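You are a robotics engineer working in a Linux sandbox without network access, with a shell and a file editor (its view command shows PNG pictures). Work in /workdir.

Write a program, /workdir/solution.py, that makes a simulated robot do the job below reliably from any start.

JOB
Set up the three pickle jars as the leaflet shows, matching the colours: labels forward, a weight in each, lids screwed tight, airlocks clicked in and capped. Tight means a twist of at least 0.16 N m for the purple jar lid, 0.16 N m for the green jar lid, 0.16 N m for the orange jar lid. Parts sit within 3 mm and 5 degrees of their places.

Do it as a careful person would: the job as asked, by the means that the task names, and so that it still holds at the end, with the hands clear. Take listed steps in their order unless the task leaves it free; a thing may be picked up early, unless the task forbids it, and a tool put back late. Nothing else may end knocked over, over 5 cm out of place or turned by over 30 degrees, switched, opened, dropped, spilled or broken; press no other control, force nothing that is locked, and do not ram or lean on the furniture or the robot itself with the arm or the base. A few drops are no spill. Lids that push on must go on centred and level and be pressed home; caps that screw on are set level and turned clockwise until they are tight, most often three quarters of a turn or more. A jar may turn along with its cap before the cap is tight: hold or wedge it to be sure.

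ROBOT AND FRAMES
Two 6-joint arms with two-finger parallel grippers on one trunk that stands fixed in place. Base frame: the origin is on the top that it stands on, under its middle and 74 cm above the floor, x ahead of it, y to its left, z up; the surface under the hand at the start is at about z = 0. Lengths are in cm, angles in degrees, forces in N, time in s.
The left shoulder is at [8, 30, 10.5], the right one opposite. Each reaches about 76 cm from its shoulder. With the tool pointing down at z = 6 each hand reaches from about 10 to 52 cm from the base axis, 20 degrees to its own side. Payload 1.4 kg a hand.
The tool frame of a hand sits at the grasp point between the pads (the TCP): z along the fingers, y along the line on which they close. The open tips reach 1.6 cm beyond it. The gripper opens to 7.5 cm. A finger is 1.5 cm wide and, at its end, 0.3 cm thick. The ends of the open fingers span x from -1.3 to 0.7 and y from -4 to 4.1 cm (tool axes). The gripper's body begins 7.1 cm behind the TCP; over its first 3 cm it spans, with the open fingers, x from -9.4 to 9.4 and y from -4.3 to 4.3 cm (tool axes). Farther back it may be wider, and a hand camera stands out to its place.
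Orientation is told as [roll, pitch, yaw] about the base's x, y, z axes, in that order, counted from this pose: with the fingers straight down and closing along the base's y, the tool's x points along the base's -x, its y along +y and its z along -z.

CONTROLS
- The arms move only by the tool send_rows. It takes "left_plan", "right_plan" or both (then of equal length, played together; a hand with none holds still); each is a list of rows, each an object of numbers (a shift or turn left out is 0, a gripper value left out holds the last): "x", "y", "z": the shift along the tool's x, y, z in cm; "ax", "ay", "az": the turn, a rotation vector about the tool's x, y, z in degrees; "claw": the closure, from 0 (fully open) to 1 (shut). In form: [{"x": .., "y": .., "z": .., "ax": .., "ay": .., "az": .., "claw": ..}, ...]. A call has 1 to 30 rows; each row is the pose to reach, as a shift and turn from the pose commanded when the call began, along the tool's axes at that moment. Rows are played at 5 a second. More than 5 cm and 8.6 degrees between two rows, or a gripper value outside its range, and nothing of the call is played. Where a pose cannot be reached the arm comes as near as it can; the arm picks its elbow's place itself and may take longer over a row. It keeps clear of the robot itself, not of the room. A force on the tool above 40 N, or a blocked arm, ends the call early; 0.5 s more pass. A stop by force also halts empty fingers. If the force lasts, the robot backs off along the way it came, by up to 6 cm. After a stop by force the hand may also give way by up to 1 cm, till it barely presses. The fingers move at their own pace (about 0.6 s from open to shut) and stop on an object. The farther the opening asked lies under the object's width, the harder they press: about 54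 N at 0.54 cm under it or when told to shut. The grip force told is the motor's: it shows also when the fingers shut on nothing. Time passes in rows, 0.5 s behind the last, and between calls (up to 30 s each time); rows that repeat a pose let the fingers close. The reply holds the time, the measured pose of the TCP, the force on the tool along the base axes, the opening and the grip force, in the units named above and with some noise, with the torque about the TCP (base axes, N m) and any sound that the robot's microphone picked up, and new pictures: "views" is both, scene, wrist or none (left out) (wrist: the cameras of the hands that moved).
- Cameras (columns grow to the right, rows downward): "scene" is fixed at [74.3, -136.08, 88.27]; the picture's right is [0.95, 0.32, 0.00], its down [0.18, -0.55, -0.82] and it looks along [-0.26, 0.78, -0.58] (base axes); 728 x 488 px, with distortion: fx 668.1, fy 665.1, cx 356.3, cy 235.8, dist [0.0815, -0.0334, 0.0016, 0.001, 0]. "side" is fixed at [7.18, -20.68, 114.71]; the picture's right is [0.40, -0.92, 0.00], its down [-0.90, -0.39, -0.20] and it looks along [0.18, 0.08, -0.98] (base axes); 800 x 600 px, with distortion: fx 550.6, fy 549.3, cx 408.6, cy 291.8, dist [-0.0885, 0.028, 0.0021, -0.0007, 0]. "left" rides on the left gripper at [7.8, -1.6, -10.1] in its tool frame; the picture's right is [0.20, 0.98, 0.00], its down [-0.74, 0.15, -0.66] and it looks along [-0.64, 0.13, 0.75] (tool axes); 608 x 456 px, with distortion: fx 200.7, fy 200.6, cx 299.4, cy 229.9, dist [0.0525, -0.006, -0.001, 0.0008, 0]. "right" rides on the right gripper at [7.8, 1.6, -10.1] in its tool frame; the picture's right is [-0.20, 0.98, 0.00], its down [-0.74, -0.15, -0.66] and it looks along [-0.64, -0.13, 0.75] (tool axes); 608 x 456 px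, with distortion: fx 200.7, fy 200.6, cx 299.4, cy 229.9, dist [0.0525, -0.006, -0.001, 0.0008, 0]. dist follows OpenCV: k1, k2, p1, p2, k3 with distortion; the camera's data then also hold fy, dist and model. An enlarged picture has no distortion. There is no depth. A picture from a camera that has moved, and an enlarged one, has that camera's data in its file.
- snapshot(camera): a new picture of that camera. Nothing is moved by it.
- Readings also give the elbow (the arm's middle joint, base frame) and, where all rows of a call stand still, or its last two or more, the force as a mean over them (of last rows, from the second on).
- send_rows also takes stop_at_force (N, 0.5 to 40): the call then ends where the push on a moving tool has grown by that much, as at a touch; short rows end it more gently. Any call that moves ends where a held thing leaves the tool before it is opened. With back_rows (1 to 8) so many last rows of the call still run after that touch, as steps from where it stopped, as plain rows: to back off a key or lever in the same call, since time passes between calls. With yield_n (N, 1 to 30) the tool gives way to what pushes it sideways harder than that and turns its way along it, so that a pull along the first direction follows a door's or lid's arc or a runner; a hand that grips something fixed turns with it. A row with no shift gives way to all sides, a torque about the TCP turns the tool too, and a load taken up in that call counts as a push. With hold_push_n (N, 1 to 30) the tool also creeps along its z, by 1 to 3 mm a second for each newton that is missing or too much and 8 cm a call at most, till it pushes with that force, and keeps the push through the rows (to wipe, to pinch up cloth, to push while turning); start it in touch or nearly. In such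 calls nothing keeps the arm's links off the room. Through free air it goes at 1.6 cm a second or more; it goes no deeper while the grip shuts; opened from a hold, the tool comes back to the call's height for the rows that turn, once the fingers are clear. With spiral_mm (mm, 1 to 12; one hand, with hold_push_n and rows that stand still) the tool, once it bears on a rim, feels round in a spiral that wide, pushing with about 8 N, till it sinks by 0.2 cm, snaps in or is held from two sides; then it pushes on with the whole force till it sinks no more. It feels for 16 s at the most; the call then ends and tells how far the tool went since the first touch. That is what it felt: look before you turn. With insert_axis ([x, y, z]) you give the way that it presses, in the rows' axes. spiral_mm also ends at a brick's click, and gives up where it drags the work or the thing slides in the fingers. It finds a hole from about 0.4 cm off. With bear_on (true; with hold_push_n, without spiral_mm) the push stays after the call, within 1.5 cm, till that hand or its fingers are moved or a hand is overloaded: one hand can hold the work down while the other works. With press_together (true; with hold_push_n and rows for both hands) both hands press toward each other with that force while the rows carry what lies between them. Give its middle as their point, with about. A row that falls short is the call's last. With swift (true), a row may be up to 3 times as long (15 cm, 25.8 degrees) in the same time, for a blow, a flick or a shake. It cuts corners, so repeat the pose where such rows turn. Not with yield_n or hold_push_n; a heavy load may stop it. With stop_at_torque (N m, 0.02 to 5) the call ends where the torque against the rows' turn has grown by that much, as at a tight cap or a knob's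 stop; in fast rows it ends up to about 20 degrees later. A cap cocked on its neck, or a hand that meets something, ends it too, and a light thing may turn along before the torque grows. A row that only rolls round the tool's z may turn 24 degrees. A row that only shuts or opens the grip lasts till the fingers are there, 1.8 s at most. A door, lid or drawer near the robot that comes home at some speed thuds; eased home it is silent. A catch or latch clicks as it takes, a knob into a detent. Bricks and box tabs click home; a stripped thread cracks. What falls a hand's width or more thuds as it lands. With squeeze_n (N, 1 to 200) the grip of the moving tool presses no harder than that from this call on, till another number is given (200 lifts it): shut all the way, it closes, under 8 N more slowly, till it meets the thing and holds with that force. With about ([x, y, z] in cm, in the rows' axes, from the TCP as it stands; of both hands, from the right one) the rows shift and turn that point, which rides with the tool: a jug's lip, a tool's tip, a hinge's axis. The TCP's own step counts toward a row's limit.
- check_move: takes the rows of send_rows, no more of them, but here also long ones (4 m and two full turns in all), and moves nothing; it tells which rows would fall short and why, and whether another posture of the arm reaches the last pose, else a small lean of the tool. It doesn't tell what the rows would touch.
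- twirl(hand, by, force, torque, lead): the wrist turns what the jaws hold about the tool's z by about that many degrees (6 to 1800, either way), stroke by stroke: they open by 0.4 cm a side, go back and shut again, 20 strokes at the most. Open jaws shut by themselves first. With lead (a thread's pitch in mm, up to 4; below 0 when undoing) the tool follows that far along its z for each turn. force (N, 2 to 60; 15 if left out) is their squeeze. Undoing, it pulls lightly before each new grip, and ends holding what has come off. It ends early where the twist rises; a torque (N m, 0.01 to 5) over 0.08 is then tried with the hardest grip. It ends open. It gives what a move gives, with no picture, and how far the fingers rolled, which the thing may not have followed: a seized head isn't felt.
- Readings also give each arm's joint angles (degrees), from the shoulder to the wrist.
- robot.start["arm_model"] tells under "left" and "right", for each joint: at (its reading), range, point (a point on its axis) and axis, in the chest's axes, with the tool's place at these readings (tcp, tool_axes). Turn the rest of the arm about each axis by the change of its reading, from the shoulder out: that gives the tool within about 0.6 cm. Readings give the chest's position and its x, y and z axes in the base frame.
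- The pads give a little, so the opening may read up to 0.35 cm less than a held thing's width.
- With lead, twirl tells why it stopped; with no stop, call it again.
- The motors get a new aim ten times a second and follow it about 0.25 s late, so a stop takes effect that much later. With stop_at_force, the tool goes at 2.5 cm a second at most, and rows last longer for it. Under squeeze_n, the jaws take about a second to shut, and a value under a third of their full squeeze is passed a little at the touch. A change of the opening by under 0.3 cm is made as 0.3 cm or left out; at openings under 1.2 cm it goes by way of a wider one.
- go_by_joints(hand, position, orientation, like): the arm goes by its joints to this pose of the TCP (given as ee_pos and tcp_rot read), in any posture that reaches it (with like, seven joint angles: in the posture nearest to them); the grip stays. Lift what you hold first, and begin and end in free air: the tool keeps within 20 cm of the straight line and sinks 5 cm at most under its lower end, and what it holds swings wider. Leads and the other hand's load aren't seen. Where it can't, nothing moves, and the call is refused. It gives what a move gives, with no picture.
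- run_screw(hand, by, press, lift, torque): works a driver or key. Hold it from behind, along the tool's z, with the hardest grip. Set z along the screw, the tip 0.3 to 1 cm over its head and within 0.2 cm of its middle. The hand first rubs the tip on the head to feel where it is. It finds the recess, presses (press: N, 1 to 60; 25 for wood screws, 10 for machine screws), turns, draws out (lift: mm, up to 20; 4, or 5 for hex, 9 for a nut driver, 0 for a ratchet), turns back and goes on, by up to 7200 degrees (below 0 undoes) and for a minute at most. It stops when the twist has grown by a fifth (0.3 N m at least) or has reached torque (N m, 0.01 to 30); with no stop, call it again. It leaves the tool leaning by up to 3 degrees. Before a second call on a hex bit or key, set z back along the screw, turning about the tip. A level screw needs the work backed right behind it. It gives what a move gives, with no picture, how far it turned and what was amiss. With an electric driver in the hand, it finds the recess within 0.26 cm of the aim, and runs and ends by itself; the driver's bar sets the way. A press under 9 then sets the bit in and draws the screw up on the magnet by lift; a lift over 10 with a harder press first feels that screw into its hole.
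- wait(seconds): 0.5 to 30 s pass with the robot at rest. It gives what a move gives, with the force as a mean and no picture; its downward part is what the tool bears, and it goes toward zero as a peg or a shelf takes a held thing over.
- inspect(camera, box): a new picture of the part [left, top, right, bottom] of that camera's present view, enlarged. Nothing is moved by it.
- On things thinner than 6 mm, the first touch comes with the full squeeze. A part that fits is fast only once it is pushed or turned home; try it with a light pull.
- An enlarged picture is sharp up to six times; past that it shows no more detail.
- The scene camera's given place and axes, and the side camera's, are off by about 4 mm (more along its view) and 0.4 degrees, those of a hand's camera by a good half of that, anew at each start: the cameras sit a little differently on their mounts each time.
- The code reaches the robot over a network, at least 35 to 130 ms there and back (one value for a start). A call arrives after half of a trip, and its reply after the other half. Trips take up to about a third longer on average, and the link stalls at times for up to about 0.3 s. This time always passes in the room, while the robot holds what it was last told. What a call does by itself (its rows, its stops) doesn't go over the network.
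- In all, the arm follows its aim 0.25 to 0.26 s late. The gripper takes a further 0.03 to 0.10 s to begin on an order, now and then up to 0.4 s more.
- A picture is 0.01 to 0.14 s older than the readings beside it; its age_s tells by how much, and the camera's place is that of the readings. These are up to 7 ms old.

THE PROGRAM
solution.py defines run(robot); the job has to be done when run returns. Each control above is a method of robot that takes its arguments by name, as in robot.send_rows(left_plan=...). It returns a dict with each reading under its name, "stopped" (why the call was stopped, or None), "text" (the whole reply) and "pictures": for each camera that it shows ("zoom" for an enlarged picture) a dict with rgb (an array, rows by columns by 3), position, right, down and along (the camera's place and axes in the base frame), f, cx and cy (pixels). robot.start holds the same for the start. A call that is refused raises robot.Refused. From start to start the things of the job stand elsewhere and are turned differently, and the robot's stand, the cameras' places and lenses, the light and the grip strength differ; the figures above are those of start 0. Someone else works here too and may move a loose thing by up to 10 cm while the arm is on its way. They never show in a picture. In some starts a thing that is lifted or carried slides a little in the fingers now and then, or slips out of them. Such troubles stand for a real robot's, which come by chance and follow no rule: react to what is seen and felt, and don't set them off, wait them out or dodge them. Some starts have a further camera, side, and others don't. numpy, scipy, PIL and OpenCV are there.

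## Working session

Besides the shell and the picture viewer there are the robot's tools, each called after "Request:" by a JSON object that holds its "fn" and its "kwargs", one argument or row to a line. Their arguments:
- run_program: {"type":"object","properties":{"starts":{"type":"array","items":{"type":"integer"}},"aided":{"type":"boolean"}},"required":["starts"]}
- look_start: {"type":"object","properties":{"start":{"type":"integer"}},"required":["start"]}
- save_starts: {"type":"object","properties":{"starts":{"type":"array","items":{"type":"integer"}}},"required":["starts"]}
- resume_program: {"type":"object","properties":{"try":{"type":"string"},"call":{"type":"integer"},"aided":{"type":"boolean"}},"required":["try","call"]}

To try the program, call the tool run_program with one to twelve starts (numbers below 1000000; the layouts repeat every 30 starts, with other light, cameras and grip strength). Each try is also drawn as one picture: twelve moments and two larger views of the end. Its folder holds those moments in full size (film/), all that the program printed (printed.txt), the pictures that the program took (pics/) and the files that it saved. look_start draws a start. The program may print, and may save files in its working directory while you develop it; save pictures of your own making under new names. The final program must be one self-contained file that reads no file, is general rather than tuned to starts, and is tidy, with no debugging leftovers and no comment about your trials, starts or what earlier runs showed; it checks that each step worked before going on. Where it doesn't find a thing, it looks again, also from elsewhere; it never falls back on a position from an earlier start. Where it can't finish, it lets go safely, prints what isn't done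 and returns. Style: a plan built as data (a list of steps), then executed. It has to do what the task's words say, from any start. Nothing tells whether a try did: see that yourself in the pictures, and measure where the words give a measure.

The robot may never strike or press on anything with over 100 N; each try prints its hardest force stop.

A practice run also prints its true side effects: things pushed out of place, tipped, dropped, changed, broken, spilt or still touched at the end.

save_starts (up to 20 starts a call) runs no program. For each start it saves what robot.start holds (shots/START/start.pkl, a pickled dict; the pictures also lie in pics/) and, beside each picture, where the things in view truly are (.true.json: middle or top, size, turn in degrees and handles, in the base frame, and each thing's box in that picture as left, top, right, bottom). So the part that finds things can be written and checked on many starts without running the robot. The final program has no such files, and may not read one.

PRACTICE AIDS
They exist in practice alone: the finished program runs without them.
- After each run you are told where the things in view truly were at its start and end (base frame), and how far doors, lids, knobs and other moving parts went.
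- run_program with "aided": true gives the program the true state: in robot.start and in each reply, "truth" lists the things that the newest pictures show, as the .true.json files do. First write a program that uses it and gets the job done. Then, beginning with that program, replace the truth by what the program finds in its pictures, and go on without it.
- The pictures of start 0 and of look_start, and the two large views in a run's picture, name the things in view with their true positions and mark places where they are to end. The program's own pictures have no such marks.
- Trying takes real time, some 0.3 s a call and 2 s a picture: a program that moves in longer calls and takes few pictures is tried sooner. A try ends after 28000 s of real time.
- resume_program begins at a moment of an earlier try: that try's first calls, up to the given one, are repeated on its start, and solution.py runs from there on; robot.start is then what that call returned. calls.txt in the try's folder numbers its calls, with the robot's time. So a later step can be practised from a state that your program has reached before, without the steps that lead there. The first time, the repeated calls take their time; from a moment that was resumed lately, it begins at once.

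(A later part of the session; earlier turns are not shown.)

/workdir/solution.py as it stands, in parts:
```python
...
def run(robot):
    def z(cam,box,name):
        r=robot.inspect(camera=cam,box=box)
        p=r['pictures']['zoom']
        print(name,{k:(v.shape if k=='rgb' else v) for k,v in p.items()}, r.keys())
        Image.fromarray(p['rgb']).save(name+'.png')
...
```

View /tmp/a.png

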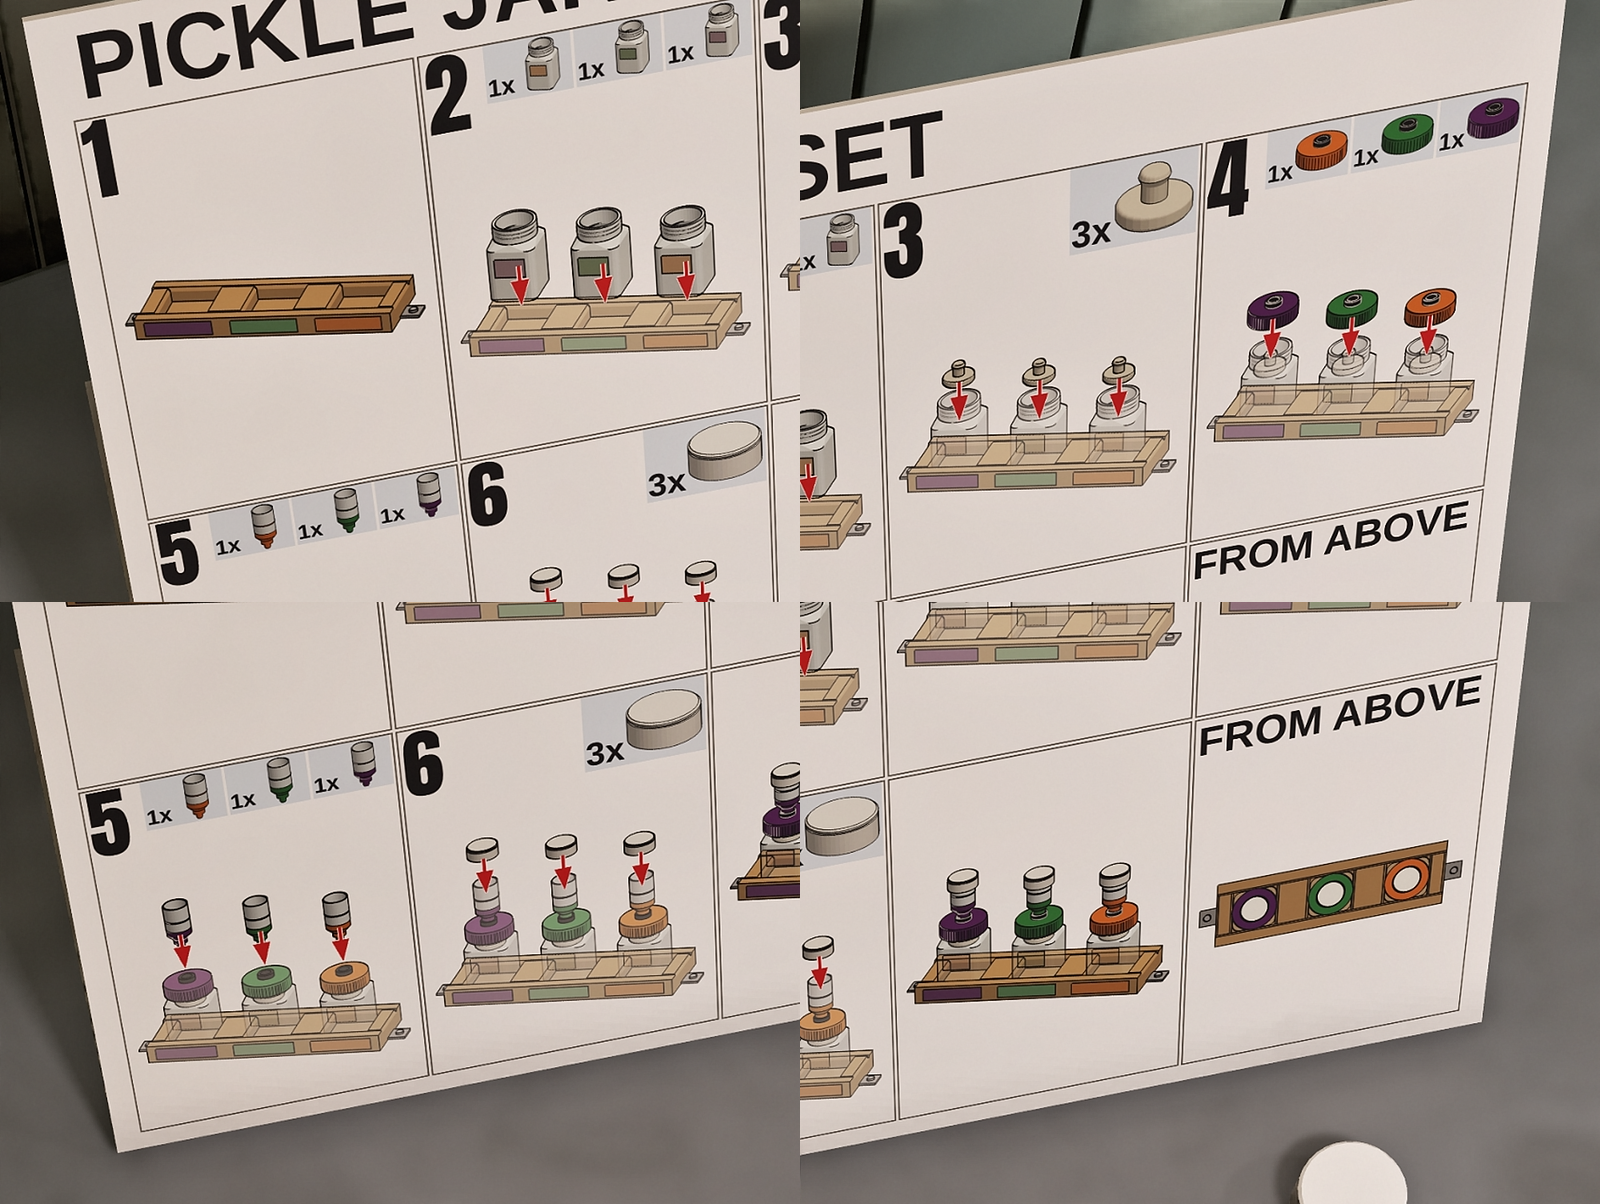

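View /tmp/b.png

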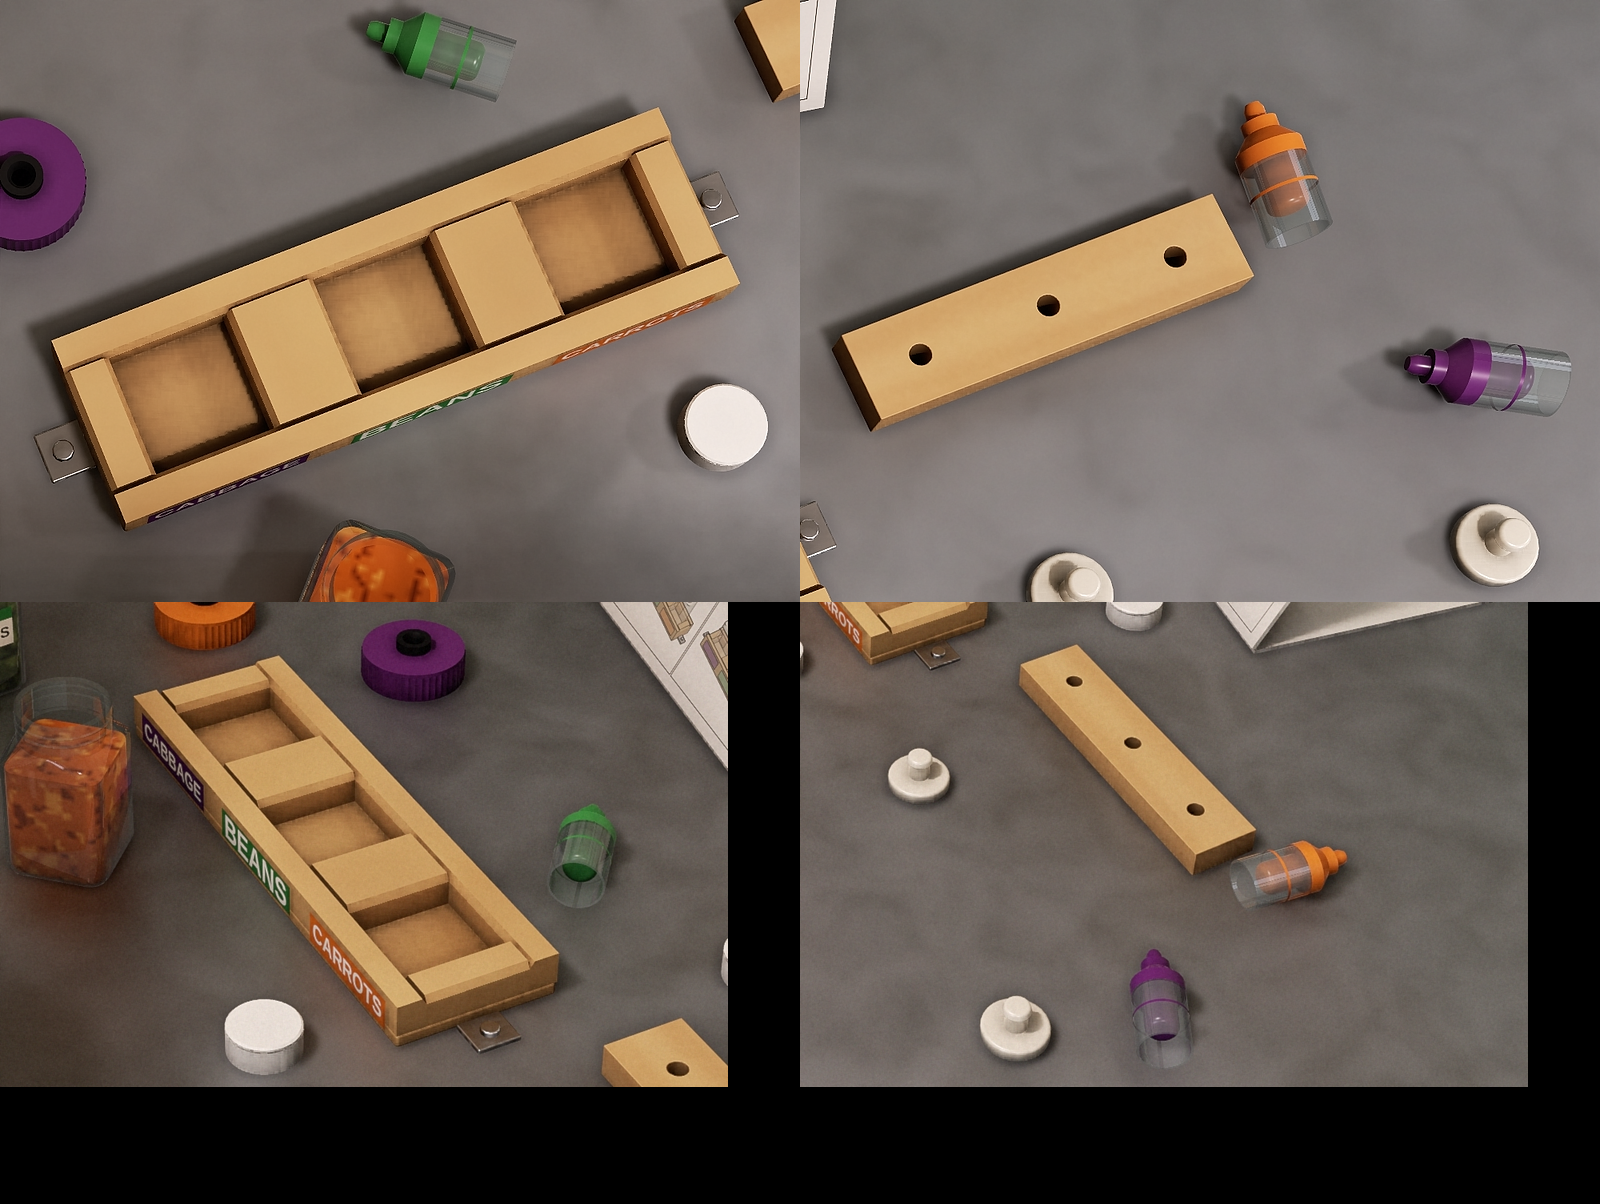

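View /tmp/c.png

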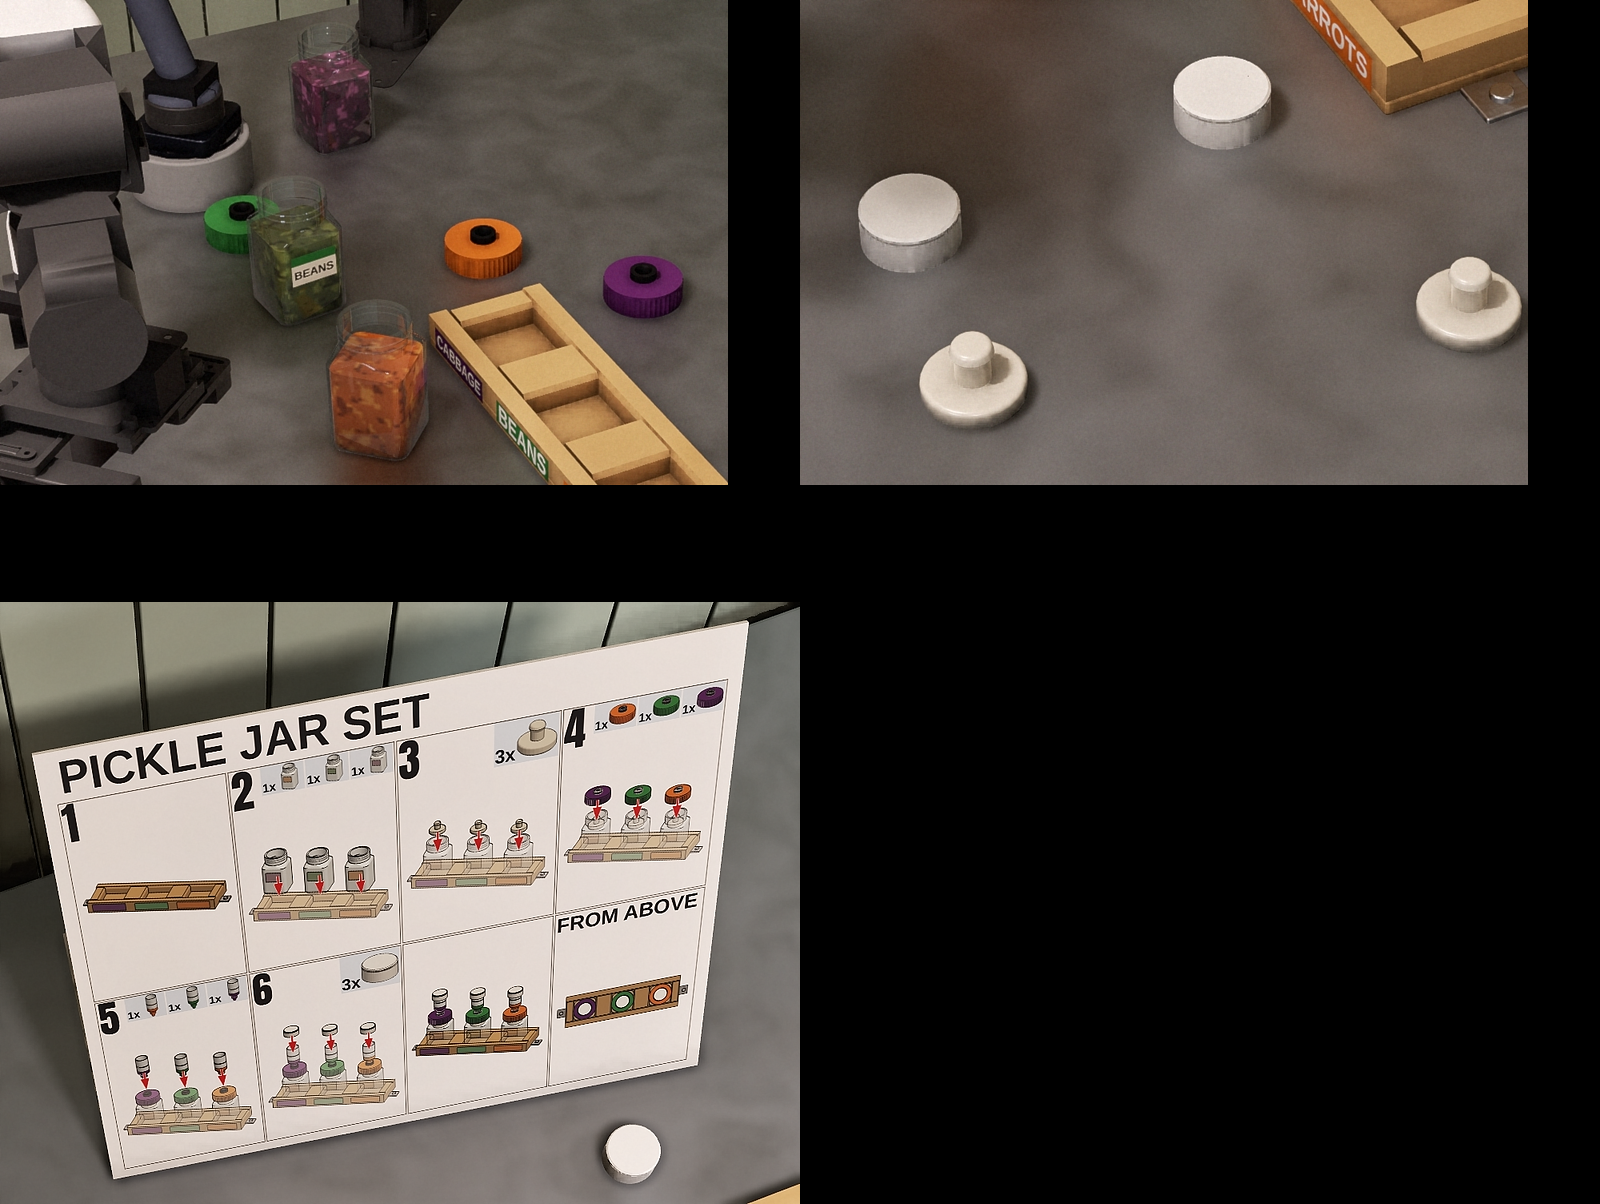

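```bash
cd /workdir; cat > /tmp/survey.py <<'E'
import pickle, json, numpy as np, glob
for i in range(40):
    s=pickle.load(open(f'shots/{i}/start.pkl','rb'))
    th={}
    for f in glob.glob(f'shots/{i}/pics/*.true.json'):
        for t in json.load(open(f))['things']:
            th[(t['name'],tuple(t['centre']))]=t
    print(i,len(th),list(s['pictures']), 'R',s['right_ee_pos'],'L',s['left_ee_pos'], s['chest position'], 'scene',s['pictures']['scene']['position'],s['pictures']['scene']['f'],'side',s['pictures']['side']['position'],s['pictures']['side']['f'], s['pictures']['right']['f'], s['pictures']['right']['rgb'].shape)
    if i<30:
      print('    ',' '.join(f"{k[0].replace('jar of ','J').replace(' jar lid','L').replace(' airlock','A').replace('pickle weight','W').replace('airlock cap','C')}({k[1][0]:.0f},{k[1][1]:.0f},{v['yaw']:.0f}{'' if v['tilt'] in (0,90) else ' t%d'%v['tilt']})" for k,v in sorted(th.items())))
E
python3 /tmp/survey.py
```

```text
0 16 ['scene', 'right', 'left', 'side'] R [17.98, -53.13, 13.08] L [39.9, 29.74, 13.17] [0.01, -0.0, 10.5] scene [  74.3  -136.08   88.27] 668.1 side [  7.18 -20.68 114.71] 550.6 200.7 (456, 608, 3)
     C(33,-49,42) C(42,-39,-31) C(63,-26,118) greenA(53,-20,-85) greenL(7,-6,-118) Jbeans(15,-14,51) Jcabbage(8,11,140) Jcarrots(27,-27,-179) leaflet(67,-5,-55) orangeA(76,-48,-142) orangeL(26,-4,-146) W(38,-56,-143) W(54,-47,169) W(64,-64,16) purpleA(71,-60,-75) purpleL(40,-5,-95)
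1 16 ['scene', 'right', 'left', 'side'] R [39.96, -29.72, 13.09] L [30.71, 29.73, 13.12] [0.0, 0.01, 10.5] scene [-55.4  -22.46 121.03] 668.1 side [ 21.42 -22.21 120.39] 616.1 200.7 (456, 608, 3)
     C(27,-21,-135) C(33,-26,-20) C(39,-36,177) airlock stand(66,-34,-45) greenA(60,-57,-40) greenL(18,30,41) Jbeans(21,-14,-109) Jcabbage(17,5,135) Jcarrots(46,-2,127) orangeA(60,-48,144) orangeL(33,18,-145) W(48,-44,131) W(70,-25,-158) W(74,-54,168) purpleA(60,-10,30) purpleL(36,6,107)
2 16 ['scene', 'right', 'left', 'side'] R [39.99, -29.72, 13.05] L [39.99, 29.74, 11.27] [-0.0, 0.0, 10.5] scene [ 68.45 -99.46  67.47] 598.6 side [ 16.21 -61.81 143.17] 729.5 200.7 (456, 608, 3)
     C(44,-39,22) C(59,-25,-101) C(72,-36,-16) airlock stand(66,-41,-45) greenA(59,-10,-151) greenL(14,12,-69) Jbeans(21,-18,-121) Jcabbage(24,-31,-175) Jcarrots(34,-40,-107) orangeA(66,-49,-100) orangeL(41,-4,-135) W(33,-28,170) W(54,-53,-84) W(82,-30,-137) purpleA(54,-38,-30) purpleL(6,-13,-11)
3 16 ['scene', 'right', 'left', 'side'] R [21.04, -51.51, 13.1] L [39.84, 29.74, 13.3] [0.01, 0.01, 10.49] scene [ 76.73 -95.1   92.89] 465.7 side [ 26.2  -49.13 120.67] 553.6 200.7 (456, 608, 3)
     C(33,-35,-172) C(42,-40,46) C(74,-60,-112) greenA(50,-10,-45) greenL(22,4,-117) Jbeans(33,1,-162) Jcabbage(13,-8,100) Jcarrots(22,-34,59) leaflet(66,2,-43) orangeA(48,-22,129) orangeL(41,-8,146) W(44,-64,-45) W(44,-55,-107) W(64,-23,123) purpleA(50,-60,-15) purpleL(34,22,-6)
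4 16 ['scene', 'right', 'left', 'side'] R [39.73, -29.75, 13.31] L [39.95, 29.74, 13.15] [0.0, -0.02, 10.51] scene [ 50.26 -99.72  67.56] 457.3 side [ -1.33 -29.91 142.64] 752.1 200.7 (456, 608, 3)
     C(27,-28,49) C(54,-14,159) C(56,-60,8) airlock stand(62,-38,-45) greenA(71,-33,9) greenL(40,-2,-39) Jbeans(12,-11,-144) Jcabbage(12,5,150) Jcarrots(9,16,119) orangeA(67,-51,118) orangeL(27,12,134) W(32,-42,-66) W(52,-38,-120) W(58,-22,-147) purpleA(43,-40,171) purpleL(24,-21,153)
5 16 ['scene', 'right', 'left', 'side'] R [39.84, -29.77, 13.11] L [38.83, 21.94, 13.19] [0.0, -0.01, 10.48] scene [ 33.09 -96.03  71.38] 549.1 side [  7.23 -57.51 138.53] 752.1 200.7 (456, 608, 3)
     C(46,-39,-14) C(55,-42,-3) C(75,-31,-124) greenA(60,-13,129) greenL(18,-24,-106) Jbeans(33,6,149) Jcabbage(19,-10,133) Jcarrots(37,-28,-135) leaflet(61,9,-53) orangeA(48,-16,137) orangeL(18,23,179) W(26,-34,48) W(37,-38,-156) W(61,-53,-50) purpleA(71,-22,-130) purpleL(24,16,-142)
6 16 ['scene', 'right', 'left', 'side'] R [39.83, -29.79, 13.1] L [39.77, 29.72, 13.2] [-0.01, 0.0, 10.49] scene [124.38 -65.21 107.29] 606.4 side [ 31.35 -37.53 114.94] 491.0 200.7 (456, 608, 3)
     C(41,-32,66) C(49,-46,-129) C(55,-21,-87) airlock stand(66,-34,-45) greenA(59,-43,-32) greenL(19,21,-70) Jbeans(4,-9,-150) Jcabbage(30,-30,152) Jcarrots(38,23,-30) orangeA(63,-17,151) orangeL(29,4,-2) W(39,-47,82) W(54,-9,142) W(80,-38,125) purpleA(61,-58,-122) purpleL(39,0,151)
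7 16 ['scene', 'right', 'left', 'side'] R [15.83, -53.93, 13.14] L [39.94, 29.74, 11.6] [-0.01, -0.02, 10.49] scene [-10.34  36.78  92.83] 668.1 side [  7.55 -28.73 116.4 ] 641.7 200.7 (456, 608, 3)
     C(44,-33,-134) C(49,-56,168) C(50,-46,149) airlock stand(36,-58,-93) greenA(41,-66,-141) greenL(37,13,91) Jbeans(23,-15,54) Jcabbage(25,4,106) Jcarrots(17,-5,13) orangeA(22,-25,128) orangeL(47,5,-83) W(13,-13,30) W(17,-40,6) W(29,-65,-13) purpleA(27,-54,19) purpleL(41,-6,6)
8 16 ['scene', 'right', 'left', 'side'] R [39.96, -29.74, 13.11] L [39.83, 29.71, 13.13] [-0.03, 0.01, 10.51] scene [61.02 32.52 93.34] 478.7 side [  0.62 -63.53 138.54] 619.2 200.7 (456, 608, 3)
     C(14,-28,-170) C(26,-63,-124) C(44,-33,145) airlock stand(38,-46,-90) greenA(21,-30,76) greenL(53,10,-84) Jbeans(42,-16,-152) Jcabbage(57,22,83) Jcarrots(19,-10,98) orangeA(28,-32,162) orangeL(20,4,-136) W(19,-51,44) W(22,-42,-126) W(27,-52,-3) purpleA(16,-43,27) purpleL(20,22,-166)
9 16 ['scene', 'right', 'left', 'side'] R [39.95, -29.74, 13.06] L [39.66, 29.78, 13.0] [0.0, 0.02, 10.49] scene [125.98 -97.46 145.96] 668.1 side [ -5.02 -29.82 143.6 ] 752.1 200.7 (456, 608, 3)
     C(27,-40,-27) C(56,-20,54) C(78,-34,88) airlock stand(66,-41,-45) greenA(73,-53,-114) greenL(12,18,4) Jbeans(48,-8,148) Jcabbage(30,-31,-95) Jcarrots(30,8,-145) orangeA(64,-26,-107) orangeL(24,-21,-6) W(45,-43,-43) W(45,-17,-102) W(61,-54,106) purpleA(52,-40,84) purpleL(16,-0,-84)
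10 16 ['scene', 'right', 'left', 'side'] R [39.72, -29.76, 13.11] L [39.67, 29.74, 13.22] [0.02, 0.02, 10.52] scene [  53.81 -140.16   89.6 ] 668.1 side [  7.13 -13.24 112.56] 469.3 200.7 (456, 608, 3)
     C(32,-22,4) C(59,-19,171) C(68,-28,47) airlock stand(66,-34,-45) greenA(55,-30,-54) greenL(29,3,-10) Jbeans(17,-2,67) Jcabbage(7,-12,133) Jcarrots(20,-19,-179) orangeA(59,-38,111) orangeL(33,17,-74) W(46,-54,-77) W(65,-44,90) W(69,-50,-141) purpleA(41,-44,-143) purpleL(48,-6,-50)
11 16 ['scene', 'right', 'left', 'side'] R [38.86, -21.92, 13.11] L [39.86, 29.73, 13.16] [-0.01, -0.0, 10.49] scene [99.66 20.69 89.38] 597.5 side [ 30.87  22.14 112.25] 561.9 200.7 (456, 608, 3)
     C(15,26,-118) C(34,9,44) C(42,-16,-87) greenA(30,-17,116) greenL(70,-5,63) Jbeans(36,17,142) Jcabbage(55,6,-69) Jcarrots(55,19,82) leaflet(53,-37,174) orangeA(26,17,62) orangeL(73,7,-36) W(1,10,118) W(5,-14,-179) W(17,-15,14) purpleA(17,11,127) purpleL(52,-15,153)
12 16 ['scene', 'right', 'left', 'side'] R [39.91, -29.78, 13.09] L [39.86, 29.75, 13.3] [0.0, 0.02, 10.51] scene [  51.25 -130.92   91.16] 668.1 side [ 30.47  12.47 108.58] 434.9 200.7 (456, 608, 3)
     C(38,-43,-167) C(52,-60,105) C(77,-45,157) airlock stand(62,-38,-45) greenA(28,-38,82) greenL(27,1,-76) Jbeans(25,-26,-164) Jcabbage(8,-9,74) Jcarrots(44,-9,174) orangeA(54,-40,-144) orangeL(15,15,-26) W(39,-61,-136) W(52,-16,-55) W(66,-29,16) purpleA(59,-21,26) purpleL(37,13,90)
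13 16 ['scene', 'right', 'left', 'side'] R [39.92, -29.71, 13.1] L [30.14, 24.15, 13.18] [-0.01, -0.02, 10.5] scene [-53.04 -12.51  71.06] 640.4 side [ 21.56 -42.1  146.46] 752.1 200.7 (456, 608, 3)
     C(33,-27,-53) C(40,-41,69) C(61,-44,-119) greenA(37,-31,134) greenL(-1,15,-92) Jbeans(13,17,67) Jcabbage(16,4,-156) Jcarrots(4,-10,-162) leaflet(50,23,-34) orangeA(48,-9,-35) orangeL(34,8,169) W(23,-22,-78) W(46,-35,-150) W(71,-14,107) purpleA(62,-18,0) purpleL(23,12,-137)
14 16 ['scene', 'right', 'left', 'side'] R [39.83, -29.79, 13.1] L [39.8, 29.75, 13.19] [-0.0, -0.01, 10.49] scene [18.19 46.26 96.16] 535.2 side [ 10.18 -38.17 146.67] 603.1 200.7 (456, 608, 3)
     C(14,-56,-131) C(25,-55,33) C(42,-20,168) airlock stand(38,-46,-90) greenA(36,-32,80) greenL(32,33,82) Jbeans(40,16,-3) Jcabbage(58,25,-58) Jcarrots(21,-18,123) orangeA(45,-41,-30) orangeL(39,6,-2) W(19,-40,-83) W(26,-38,-75) W(44,-9,-179) purpleA(25,-47,2) purpleL(48,-2,-140)
15 16 ['scene', 'right', 'left', 'side'] R [39.95, -29.74, 13.11] L [39.85, 29.73, 13.18] [0.0, -0.02, 10.5] scene [-43.23  -4.88  65.04] 668.1 side [ 39.98  -4.04 112.59] 571.3 200.7 (456, 608, 3)
     C(34,-24,-119) C(55,-33,113) C(66,-24,141) airlock stand(66,-34,-45) greenA(73,-28,27) greenL(26,26,146) Jbeans(15,1,111) Jcabbage(28,3,-115) Jcarrots(20,-14,8) orangeA(40,-31,160) orangeL(51,-10,-42) W(24,-31,-174) W(58,-57,-104) W(63,-40,-179) purpleA(60,-15,-164) purpleL(34,21,-19)
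16 16 ['scene', 'right', 'left', 'side'] R [17.71, -53.29, 13.13] L [39.82, 29.75, 13.78] [0.0, 0.01, 10.48] scene [ 58.44 -94.22  93.83] 473.2 side [ 20.69 -40.04 118.75] 550.4 200.7 (456, 608, 3)
     C(32,-37,-7) C(42,-42,155) C(66,-25,-132) greenA(59,-50,-55) greenL(23,-19,119) Jbeans(36,18,-48) Jcabbage(13,5,95) Jcarrots(48,-12,141) leaflet(62,5,-51) orangeA(58,-40,-130 t98) orangeL(30,6,48) W(49,-51,14) W(65,-61,158) W(81,-27,84) purpleA(55,-36,-36) purpleL(21,-35,74)
17 16 ['scene', 'right', 'left', 'side'] R [39.9, -29.71, 13.12] L [30.68, 29.72, 13.17] [0.01, 0.02, 10.51] scene [-50.08 -12.85  66.44] 668.1 side [  1.88 -56.11 144.88] 752.1 200.7 (456, 608, 3)
     C(45,-38,88) C(50,-6,-134) C(56,-53,19) airlock stand(66,-34,-45) greenA(69,-22,112) greenL(23,20,143) Jbeans(34,25,143) Jcabbage(20,-5,5) Jcarrots(18,-22,-162) orangeA(72,-31,144) orangeL(23,7,-154) W(39,-29,37) W(43,-52,27) W(70,-51,20) purpleA(56,-11,147) purpleL(42,0,78)
18 16 ['scene', 'right', 'left', 'side'] R [39.92, -29.74, 13.11] L [39.86, 29.74, 13.3] [-0.0, -0.02, 10.5] scene [115.08 -44.17  79.35] 599.2 side [  81.87 -150.84   42.97] 752.1 200.7 (456, 608, 3)
     C(44,-11,169) C(54,-18,159) C(65,-61,104) airlock stand(66,-41,-45) greenA(54,-63,20) greenL(19,19,140) Jbeans(21,-8,-62) Jcabbage(38,-2,-175) Jcarrots(22,-32,160) orangeA(46,-45,153) orangeL(10,-5,87) W(31,-36,-98) W(34,-52,-40) W(41,-38,50) purpleA(70,-32,-108) purpleL(26,9,133)
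19 16 ['scene', 'right', 'left', 'side'] R [25.59, -47.8, 13.12] L [29.97, 24.2, 13.76] [-0.0, -0.0, 10.51] scene [ 59.49 -68.07  84.45] 458.5 side [ 35.01  -4.6  107.64] 698.6 200.7 (456, 608, 3)
     C(28,-22,-136) C(40,-51,60) C(50,-49,-172) greenA(40,-5,-49) greenL(15,-9,115) Jbeans(41,4,171) Jcabbage(28,12,-156) Jcarrots(24,-15,-74) leaflet(50,23,-44) orangeA(41,-16,-24) orangeL(7,14,114) W(34,-46,-119) W(50,-38,172) W(56,-45,-132) purpleA(38,-25,115) purpleL(17,6,-60)
20 16 ['scene', 'right', 'left', 'side'] R [39.88, -29.75, 13.11] L [39.95, 29.73, 11.45] [0.01, 0.0, 10.5] scene [  43.77 -131.22   80.06] 668.1 side [  2.38 -42.68 138.95] 752.1 200.7 (456, 608, 3)
     C(58,-40,152) C(65,-21,-179) C(81,-30,-76) airlock stand(66,-34,-45) greenA(57,-59,21) greenL(21,-20,75) Jbeans(30,26,149) Jcabbage(18,-3,98) Jcarrots(42,-32,-61) orangeA(48,-47,-134) orangeL(39,3,48) W(30,-18,-178) W(30,-31,-124) W(34,-46,60) purpleA(55,-29,-17) purpleL(25,15,-179)
21 15 ['scene', 'right', 'left', 'side'] R [18.23, -52.92, 13.12] L [39.89, 29.78, 13.17] [-0.0, 0.01, 10.5] scene [  67.17 -135.24   95.03] 668.1 side [ 13.74 -29.59 114.63] 613.3 200.7 (456, 608, 3)
     C(26,-33,-25) C(58,-67,11) C(68,-28,121) greenA(64,-59,2) greenL(39,15,147) Jbeans(20,-12,139) Jcabbage(22,8,-55) Jcarrots(44,-8,-148) orangeA(41,-38,155) orangeL(22,-24,-167) W(54,-52,11) W(55,-24,17) W(62,-19,35) purpleA(52,-40,-77) purpleL(33,1,167)
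22 16 ['scene', 'right', 'left', 'side'] R [39.94, -29.74, 13.12] L [39.79, 29.75, 13.23] [0.0, -0.01, 10.49] scene [ 74.98 -73.56  92.74] 472.8 side [ 18.18 -45.11 147.  ] 752.1 200.7 (456, 608, 3)
     C(48,-5,80) C(56,-50,150) C(65,-50,100) airlock stand(66,-34,-45) greenA(51,-33,106) greenL(19,2,155) Jbeans(29,17,95) Jcabbage(14,-13,63) Jcarrots(30,4,140) orangeA(57,-12,43) orangeL(41,2,-62) W(26,-33,-110) W(57,-20,-35) W(70,-25,129) purpleA(66,-21,-78) purpleL(25,-24,-78)
23 16 ['scene', 'right', 'left', 'side'] R [17.53, -53.27, 13.14] L [39.62, 29.76, 14.5] [0.0, -0.01, 10.51] scene [ 56.18 -75.49  92.64] 471.3 side [ 13.69 -22.   111.7 ] 532.0 200.7 (456, 608, 3)
     C(38,-56,102) C(43,-51,107) C(55,-33,90) greenA(42,-38,98) greenL(15,22,24) Jbeans(13,-11,69) Jcabbage(21,-16,-154) Jcarrots(42,-2,49) leaflet(64,11,-43) orangeA(59,-57,-108) orangeL(20,12,-49) W(35,-29,75) W(54,-42,-154) W(78,-23,-175) purpleA(56,-21,-77) purpleL(16,4,42)
24 16 ['scene', 'right', 'left', 'side'] R [39.84, -29.75, 13.12] L [39.93, 29.75, 12.05] [0.01, 0.01, 10.49] scene [ 86.82 -86.73  84.83] 512.2 side [ 40.54 -62.48 149.17] 752.1 200.7 (456, 608, 3)
     C(38,-38,-154) C(49,0,111) C(72,-52,31) airlock stand(69,-38,-45) greenA(65,-17,163) greenL(12,-1,124) Jbeans(30,7,-160) Jcabbage(28,-31,18) Jcarrots(32,-21,-150) orangeA(57,-22,156) orangeL(44,19,158) W(39,-30,138) W(48,-39,46) W(57,-37,-65) purpleA(48,-51,170) purpleL(42,4,32)
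25 16 ['scene', 'right', 'left', 'side'] R [39.73, -29.75, 13.13] L [39.79, 29.71, 13.78] [-0.02, -0.0, 10.5] scene [  87.68 -159.85  106.66] 668.1 side [ 38.98  27.13 139.91] 752.1 200.7 (456, 608, 3)
     C(40,-33,-18) C(51,-35,151) C(73,-46,-115) airlock stand(66,-34,-45) greenA(48,-22,9) greenL(18,-26,-6) Jbeans(36,22,-110) Jcabbage(16,6,126) Jcarrots(46,-6,-29) orangeA(64,-47,94) orangeL(29,8,-42) W(27,-30,123) W(52,-52,-24) W(79,-30,57) purpleA(58,-18,176) purpleL(33,-22,144)
26 16 ['scene', 'right', 'left', 'side'] R [15.79, -53.91, 13.15] L [39.9, 29.71, 12.01] [0.0, -0.0, 10.51] scene [ 7.66 45.59 91.38] 668.1 side [  4.05 -36.58 116.72] 571.3 200.7 (456, 608, 3)
     C(21,-32,121) C(50,-65,-126) C(50,-53,11) airlock stand(38,-56,-90) greenA(15,-69,73) greenL(39,6,-176) Jbeans(44,23,11) Jcabbage(19,-20,-175) Jcarrots(18,-6,58) orangeA(26,-71,106) orangeL(28,5,-119) W(16,-50,-57) W(18,-41,87) W(45,-33,-162) purpleA(30,-49,-18) purpleL(45,-13,48)
27 16 ['scene', 'right', 'left', 'side'] R [15.9, -53.97, 13.15] L [39.72, 29.79, 13.25] [-0.01, 0.01, 10.5] scene [-27.7   46.62  68.81] 617.0 side [ 11.7  -26.01 116.04] 559.9 200.7 (456, 608, 3)
     C(19,-41,-163) C(24,-51,-128) C(27,-68,-149) airlock stand(38,-56,-90) greenA(44,-55,-91) greenL(58,2,-20) Jbeans(24,0,-26) Jcabbage(12,-16,93) Jcarrots(10,-3,-123) orangeA(50,-39,171) orangeL(48,-14,0) W(9,-63,157) W(51,-46,66) W(53,-30,51) purpleA(32,-51,105) purpleL(45,2,2)
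28 16 ['scene', 'right', 'left', 'side'] R [39.92, -29.74, 13.07] L [29.98, 24.17, 13.11] [0.01, -0.0, 10.5] scene [-53.22 -28.78 115.87] 668.1 side [ 21.39 -27.54 115.48] 533.7 200.7 (456, 608, 3)
     C(53,-18,69) C(55,-51,107) C(57,-12,-33) airlock stand(66,-34,-45) greenA(78,-44,-29) greenL(17,-3,-91) Jbeans(38,1,-142) Jcabbage(32,6,114) Jcarrots(16,-18,-177) orangeA(46,-10,-18) orangeL(28,-24,-111) W(35,-39,34) W(38,-28,157) W(45,-41,35) purpleA(64,-19,179) purpleL(27,24,9)
29 16 ['scene', 'right', 'left', 'side'] R [15.86, -53.92, 13.13] L [39.85, 29.79, 13.27] [-0.01, -0.01, 10.5] scene [ 40.04 -98.3   73.79] 485.5 side [ 16.41 -47.93 108.05] 559.4 200.7 (456, 608, 3)
     C(30,-32,107) C(48,-61,-86) C(53,-17,-110) greenA(39,-38,6) greenL(22,12,-177) Jbeans(21,-25,-57) Jcabbage(9,6,56) Jcarrots(18,-16,166) leaflet(57,2,-46) orangeA(48,-52,44) orangeL(27,1,-160) W(48,-40,95) W(60,-22,-52) W(67,-30,-69) purpleA(55,-42,-20) purpleL(44,-10,-126)
30 16 ['scene', 'right', 'left', 'side'] R [17.98, -53.13, 13.09] L [39.92, 29.72, 13.17] [0.01, -0.0, 10.49] scene [  43.89 -103.02   81.88] 490.3 side [ 12.84 -28.31 116.39] 621.6 200.7 (456, 608, 3)
31 16 ['scene', 'right', 'left', 'side'] R [39.96, -29.73, 13.07] L [30.71, 29.7, 13.1] [-0.01, -0.0, 10.51] scene [-54.29 -25.73 121.92] 668.1 side [ 18.46 -26.43 119.75] 643.5 200.7 (456, 608, 3)
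32 16 ['scene', 'right', 'left', 'side'] R [39.99, -29.72, 13.05] L [39.97, 29.72, 11.29] [0.02, -0.01, 10.5] scene [ 77.48 -90.63  73.38] 623.0 side [ 56.46 -19.83 113.52] 445.3 200.7 (456, 608, 3)
33 16 ['scene', 'right', 'left', 'side'] R [21.03, -51.53, 13.09] L [39.87, 29.73, 13.32] [0.0, 0.0, 10.5] scene [ 84.11 -99.27  84.75] 484.5 side [  8.99 -41.92 117.72] 549.2 200.7 (456, 608, 3)
34 16 ['scene', 'right', 'left', 'side'] R [39.73, -29.71, 13.31] L [39.92, 29.74, 13.14] [-0.0, 0.01, 10.51] scene [ 59.19 -96.1   70.04] 443.8 side [ -9.21 -23.18 140.35] 752.1 200.7 (456, 608, 3)
35 16 ['scene', 'right', 'left', 'side'] R [39.85, -29.76, 13.11] L [38.84, 21.93, 13.22] [-0.0, -0.0, 10.51] scene [  61.89 -126.41   83.55] 668.1 side [ 21.34 -46.88 107.31] 671.2 200.7 (456, 608, 3)
36 16 ['scene', 'right', 'left', 'side'] R [39.84, -29.79, 13.11] L [39.74, 29.74, 13.2] [0.01, 0.01, 10.5] scene [ 100.39 -113.77   88.82] 668.1 side [ 38.83 -71.79 141.43] 646.0 200.7 (456, 608, 3)
37 16 ['scene', 'right', 'left', 'side'] R [15.83, -53.93, 13.15] L [39.95, 29.74, 11.6] [0.0, -0.01, 10.49] scene [-13.74  44.49  84.37] 668.1 side [ 13.05 -48.48 113.36] 557.3 200.7 (456, 608, 3)
38 16 ['scene', 'right', 'left', 'side'] R [39.93, -29.75, 13.08] L [39.81, 29.71, 13.12] [0.0, -0.01, 10.5] scene [ 39.63  82.78 101.9 ] 668.1 side [  9.93 -36.29 111.29] 475.5 200.7 (456, 608, 3)
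39 16 ['scene', 'right', 'left', 'side'] R [39.97, -29.75, 13.04] L [39.65, 29.75, 12.97] [-0.01, -0.02, 10.5] scene [ 92.   -54.59  92.64] 440.7 side [ 11.18 -32.04 111.7 ] 688.8 200.7 (456, 608, 3)
```

```bash
mkdir -p /workdir/dev; cd /workdir; cat > dev/common.py <<'E'
import pickle, json, numpy as np, glob, cv2
def load(i): return pickle.load(open(f'/workdir/shots/{i}/start.pkl','rb'))
def truth(i):
    th={}
    for f in glob.glob(f'/workdir/shots/{i}/pics/*.true.json'):
        for t in json.load(open(f))['things']:
            th[(t['name'],tuple(t['centre']))]=t
    return list(th.values())
def project(p,P):
    P=np.asarray(P,float); d=P-np.asarray(p['position'])
    x=d@np.asarray(p['right']); y=d@np.asarray(p['down']); z=d@np.asarray(p['along'])
    x=x/z;y=y/z
    if 'dist' in p:
        k1,k2,p1,p2,k3=p['dist']; r2=x*x+y*y
        g=1+k1*r2+k2*r2*r2+k3*r2**3
        x,y=x*g+2*p1*x*y+p2*(r2+2*x*x), y*g+p1*(r2+2*y*y)+2*p2*x*y
    return np.stack([p['f']*x+p['cx'],p.get('fy',p['f'])*y+p['cy']],-1)
def topdown(p,z=0,x0=-15,x1=95,y0=-85,y1=45,res=5):
    xs=np.arange(x1,x0,-1/res); ys=np.arange(y1,y0,-1/res)
    X,Y=np.meshgrid(xs,ys,indexing='ij')
    uv=project(p,np.stack([X,Y,np.full_like(X,z)],-1)).astype(np.float32)
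    return cv2.remap(p['rgb'],uv[...,0],uv[...,1],cv2.INTER_CUBIC)
E
cat > /tmp/td.py <<'E'
import sys; sys.path.insert(0,'/workdir/dev')
from common import *
from PIL import Image
for k in range(0,30,6):
    ims=[]
    for i in range(k,k+6):
        s=load(i); im=topdown(s['pictures']['side'],res=4.5).copy()
        cv2.putText(im,str(i),(5,25),0,1,(255,255,0),2)
        for y in (30,-30): cv2.circle(im,(int((45-y)*4.5),int((95-6)*4.5)),4,(255,0,0),-1)
        ims.append(im)
    Image.fromarray(np.vstack([np.hstack(ims[:3]),np.hstack(ims[3:])])).save(f'/tmp/td{k}.png')
E
python3 /tmp/td.py
```

```text
(no output)
```

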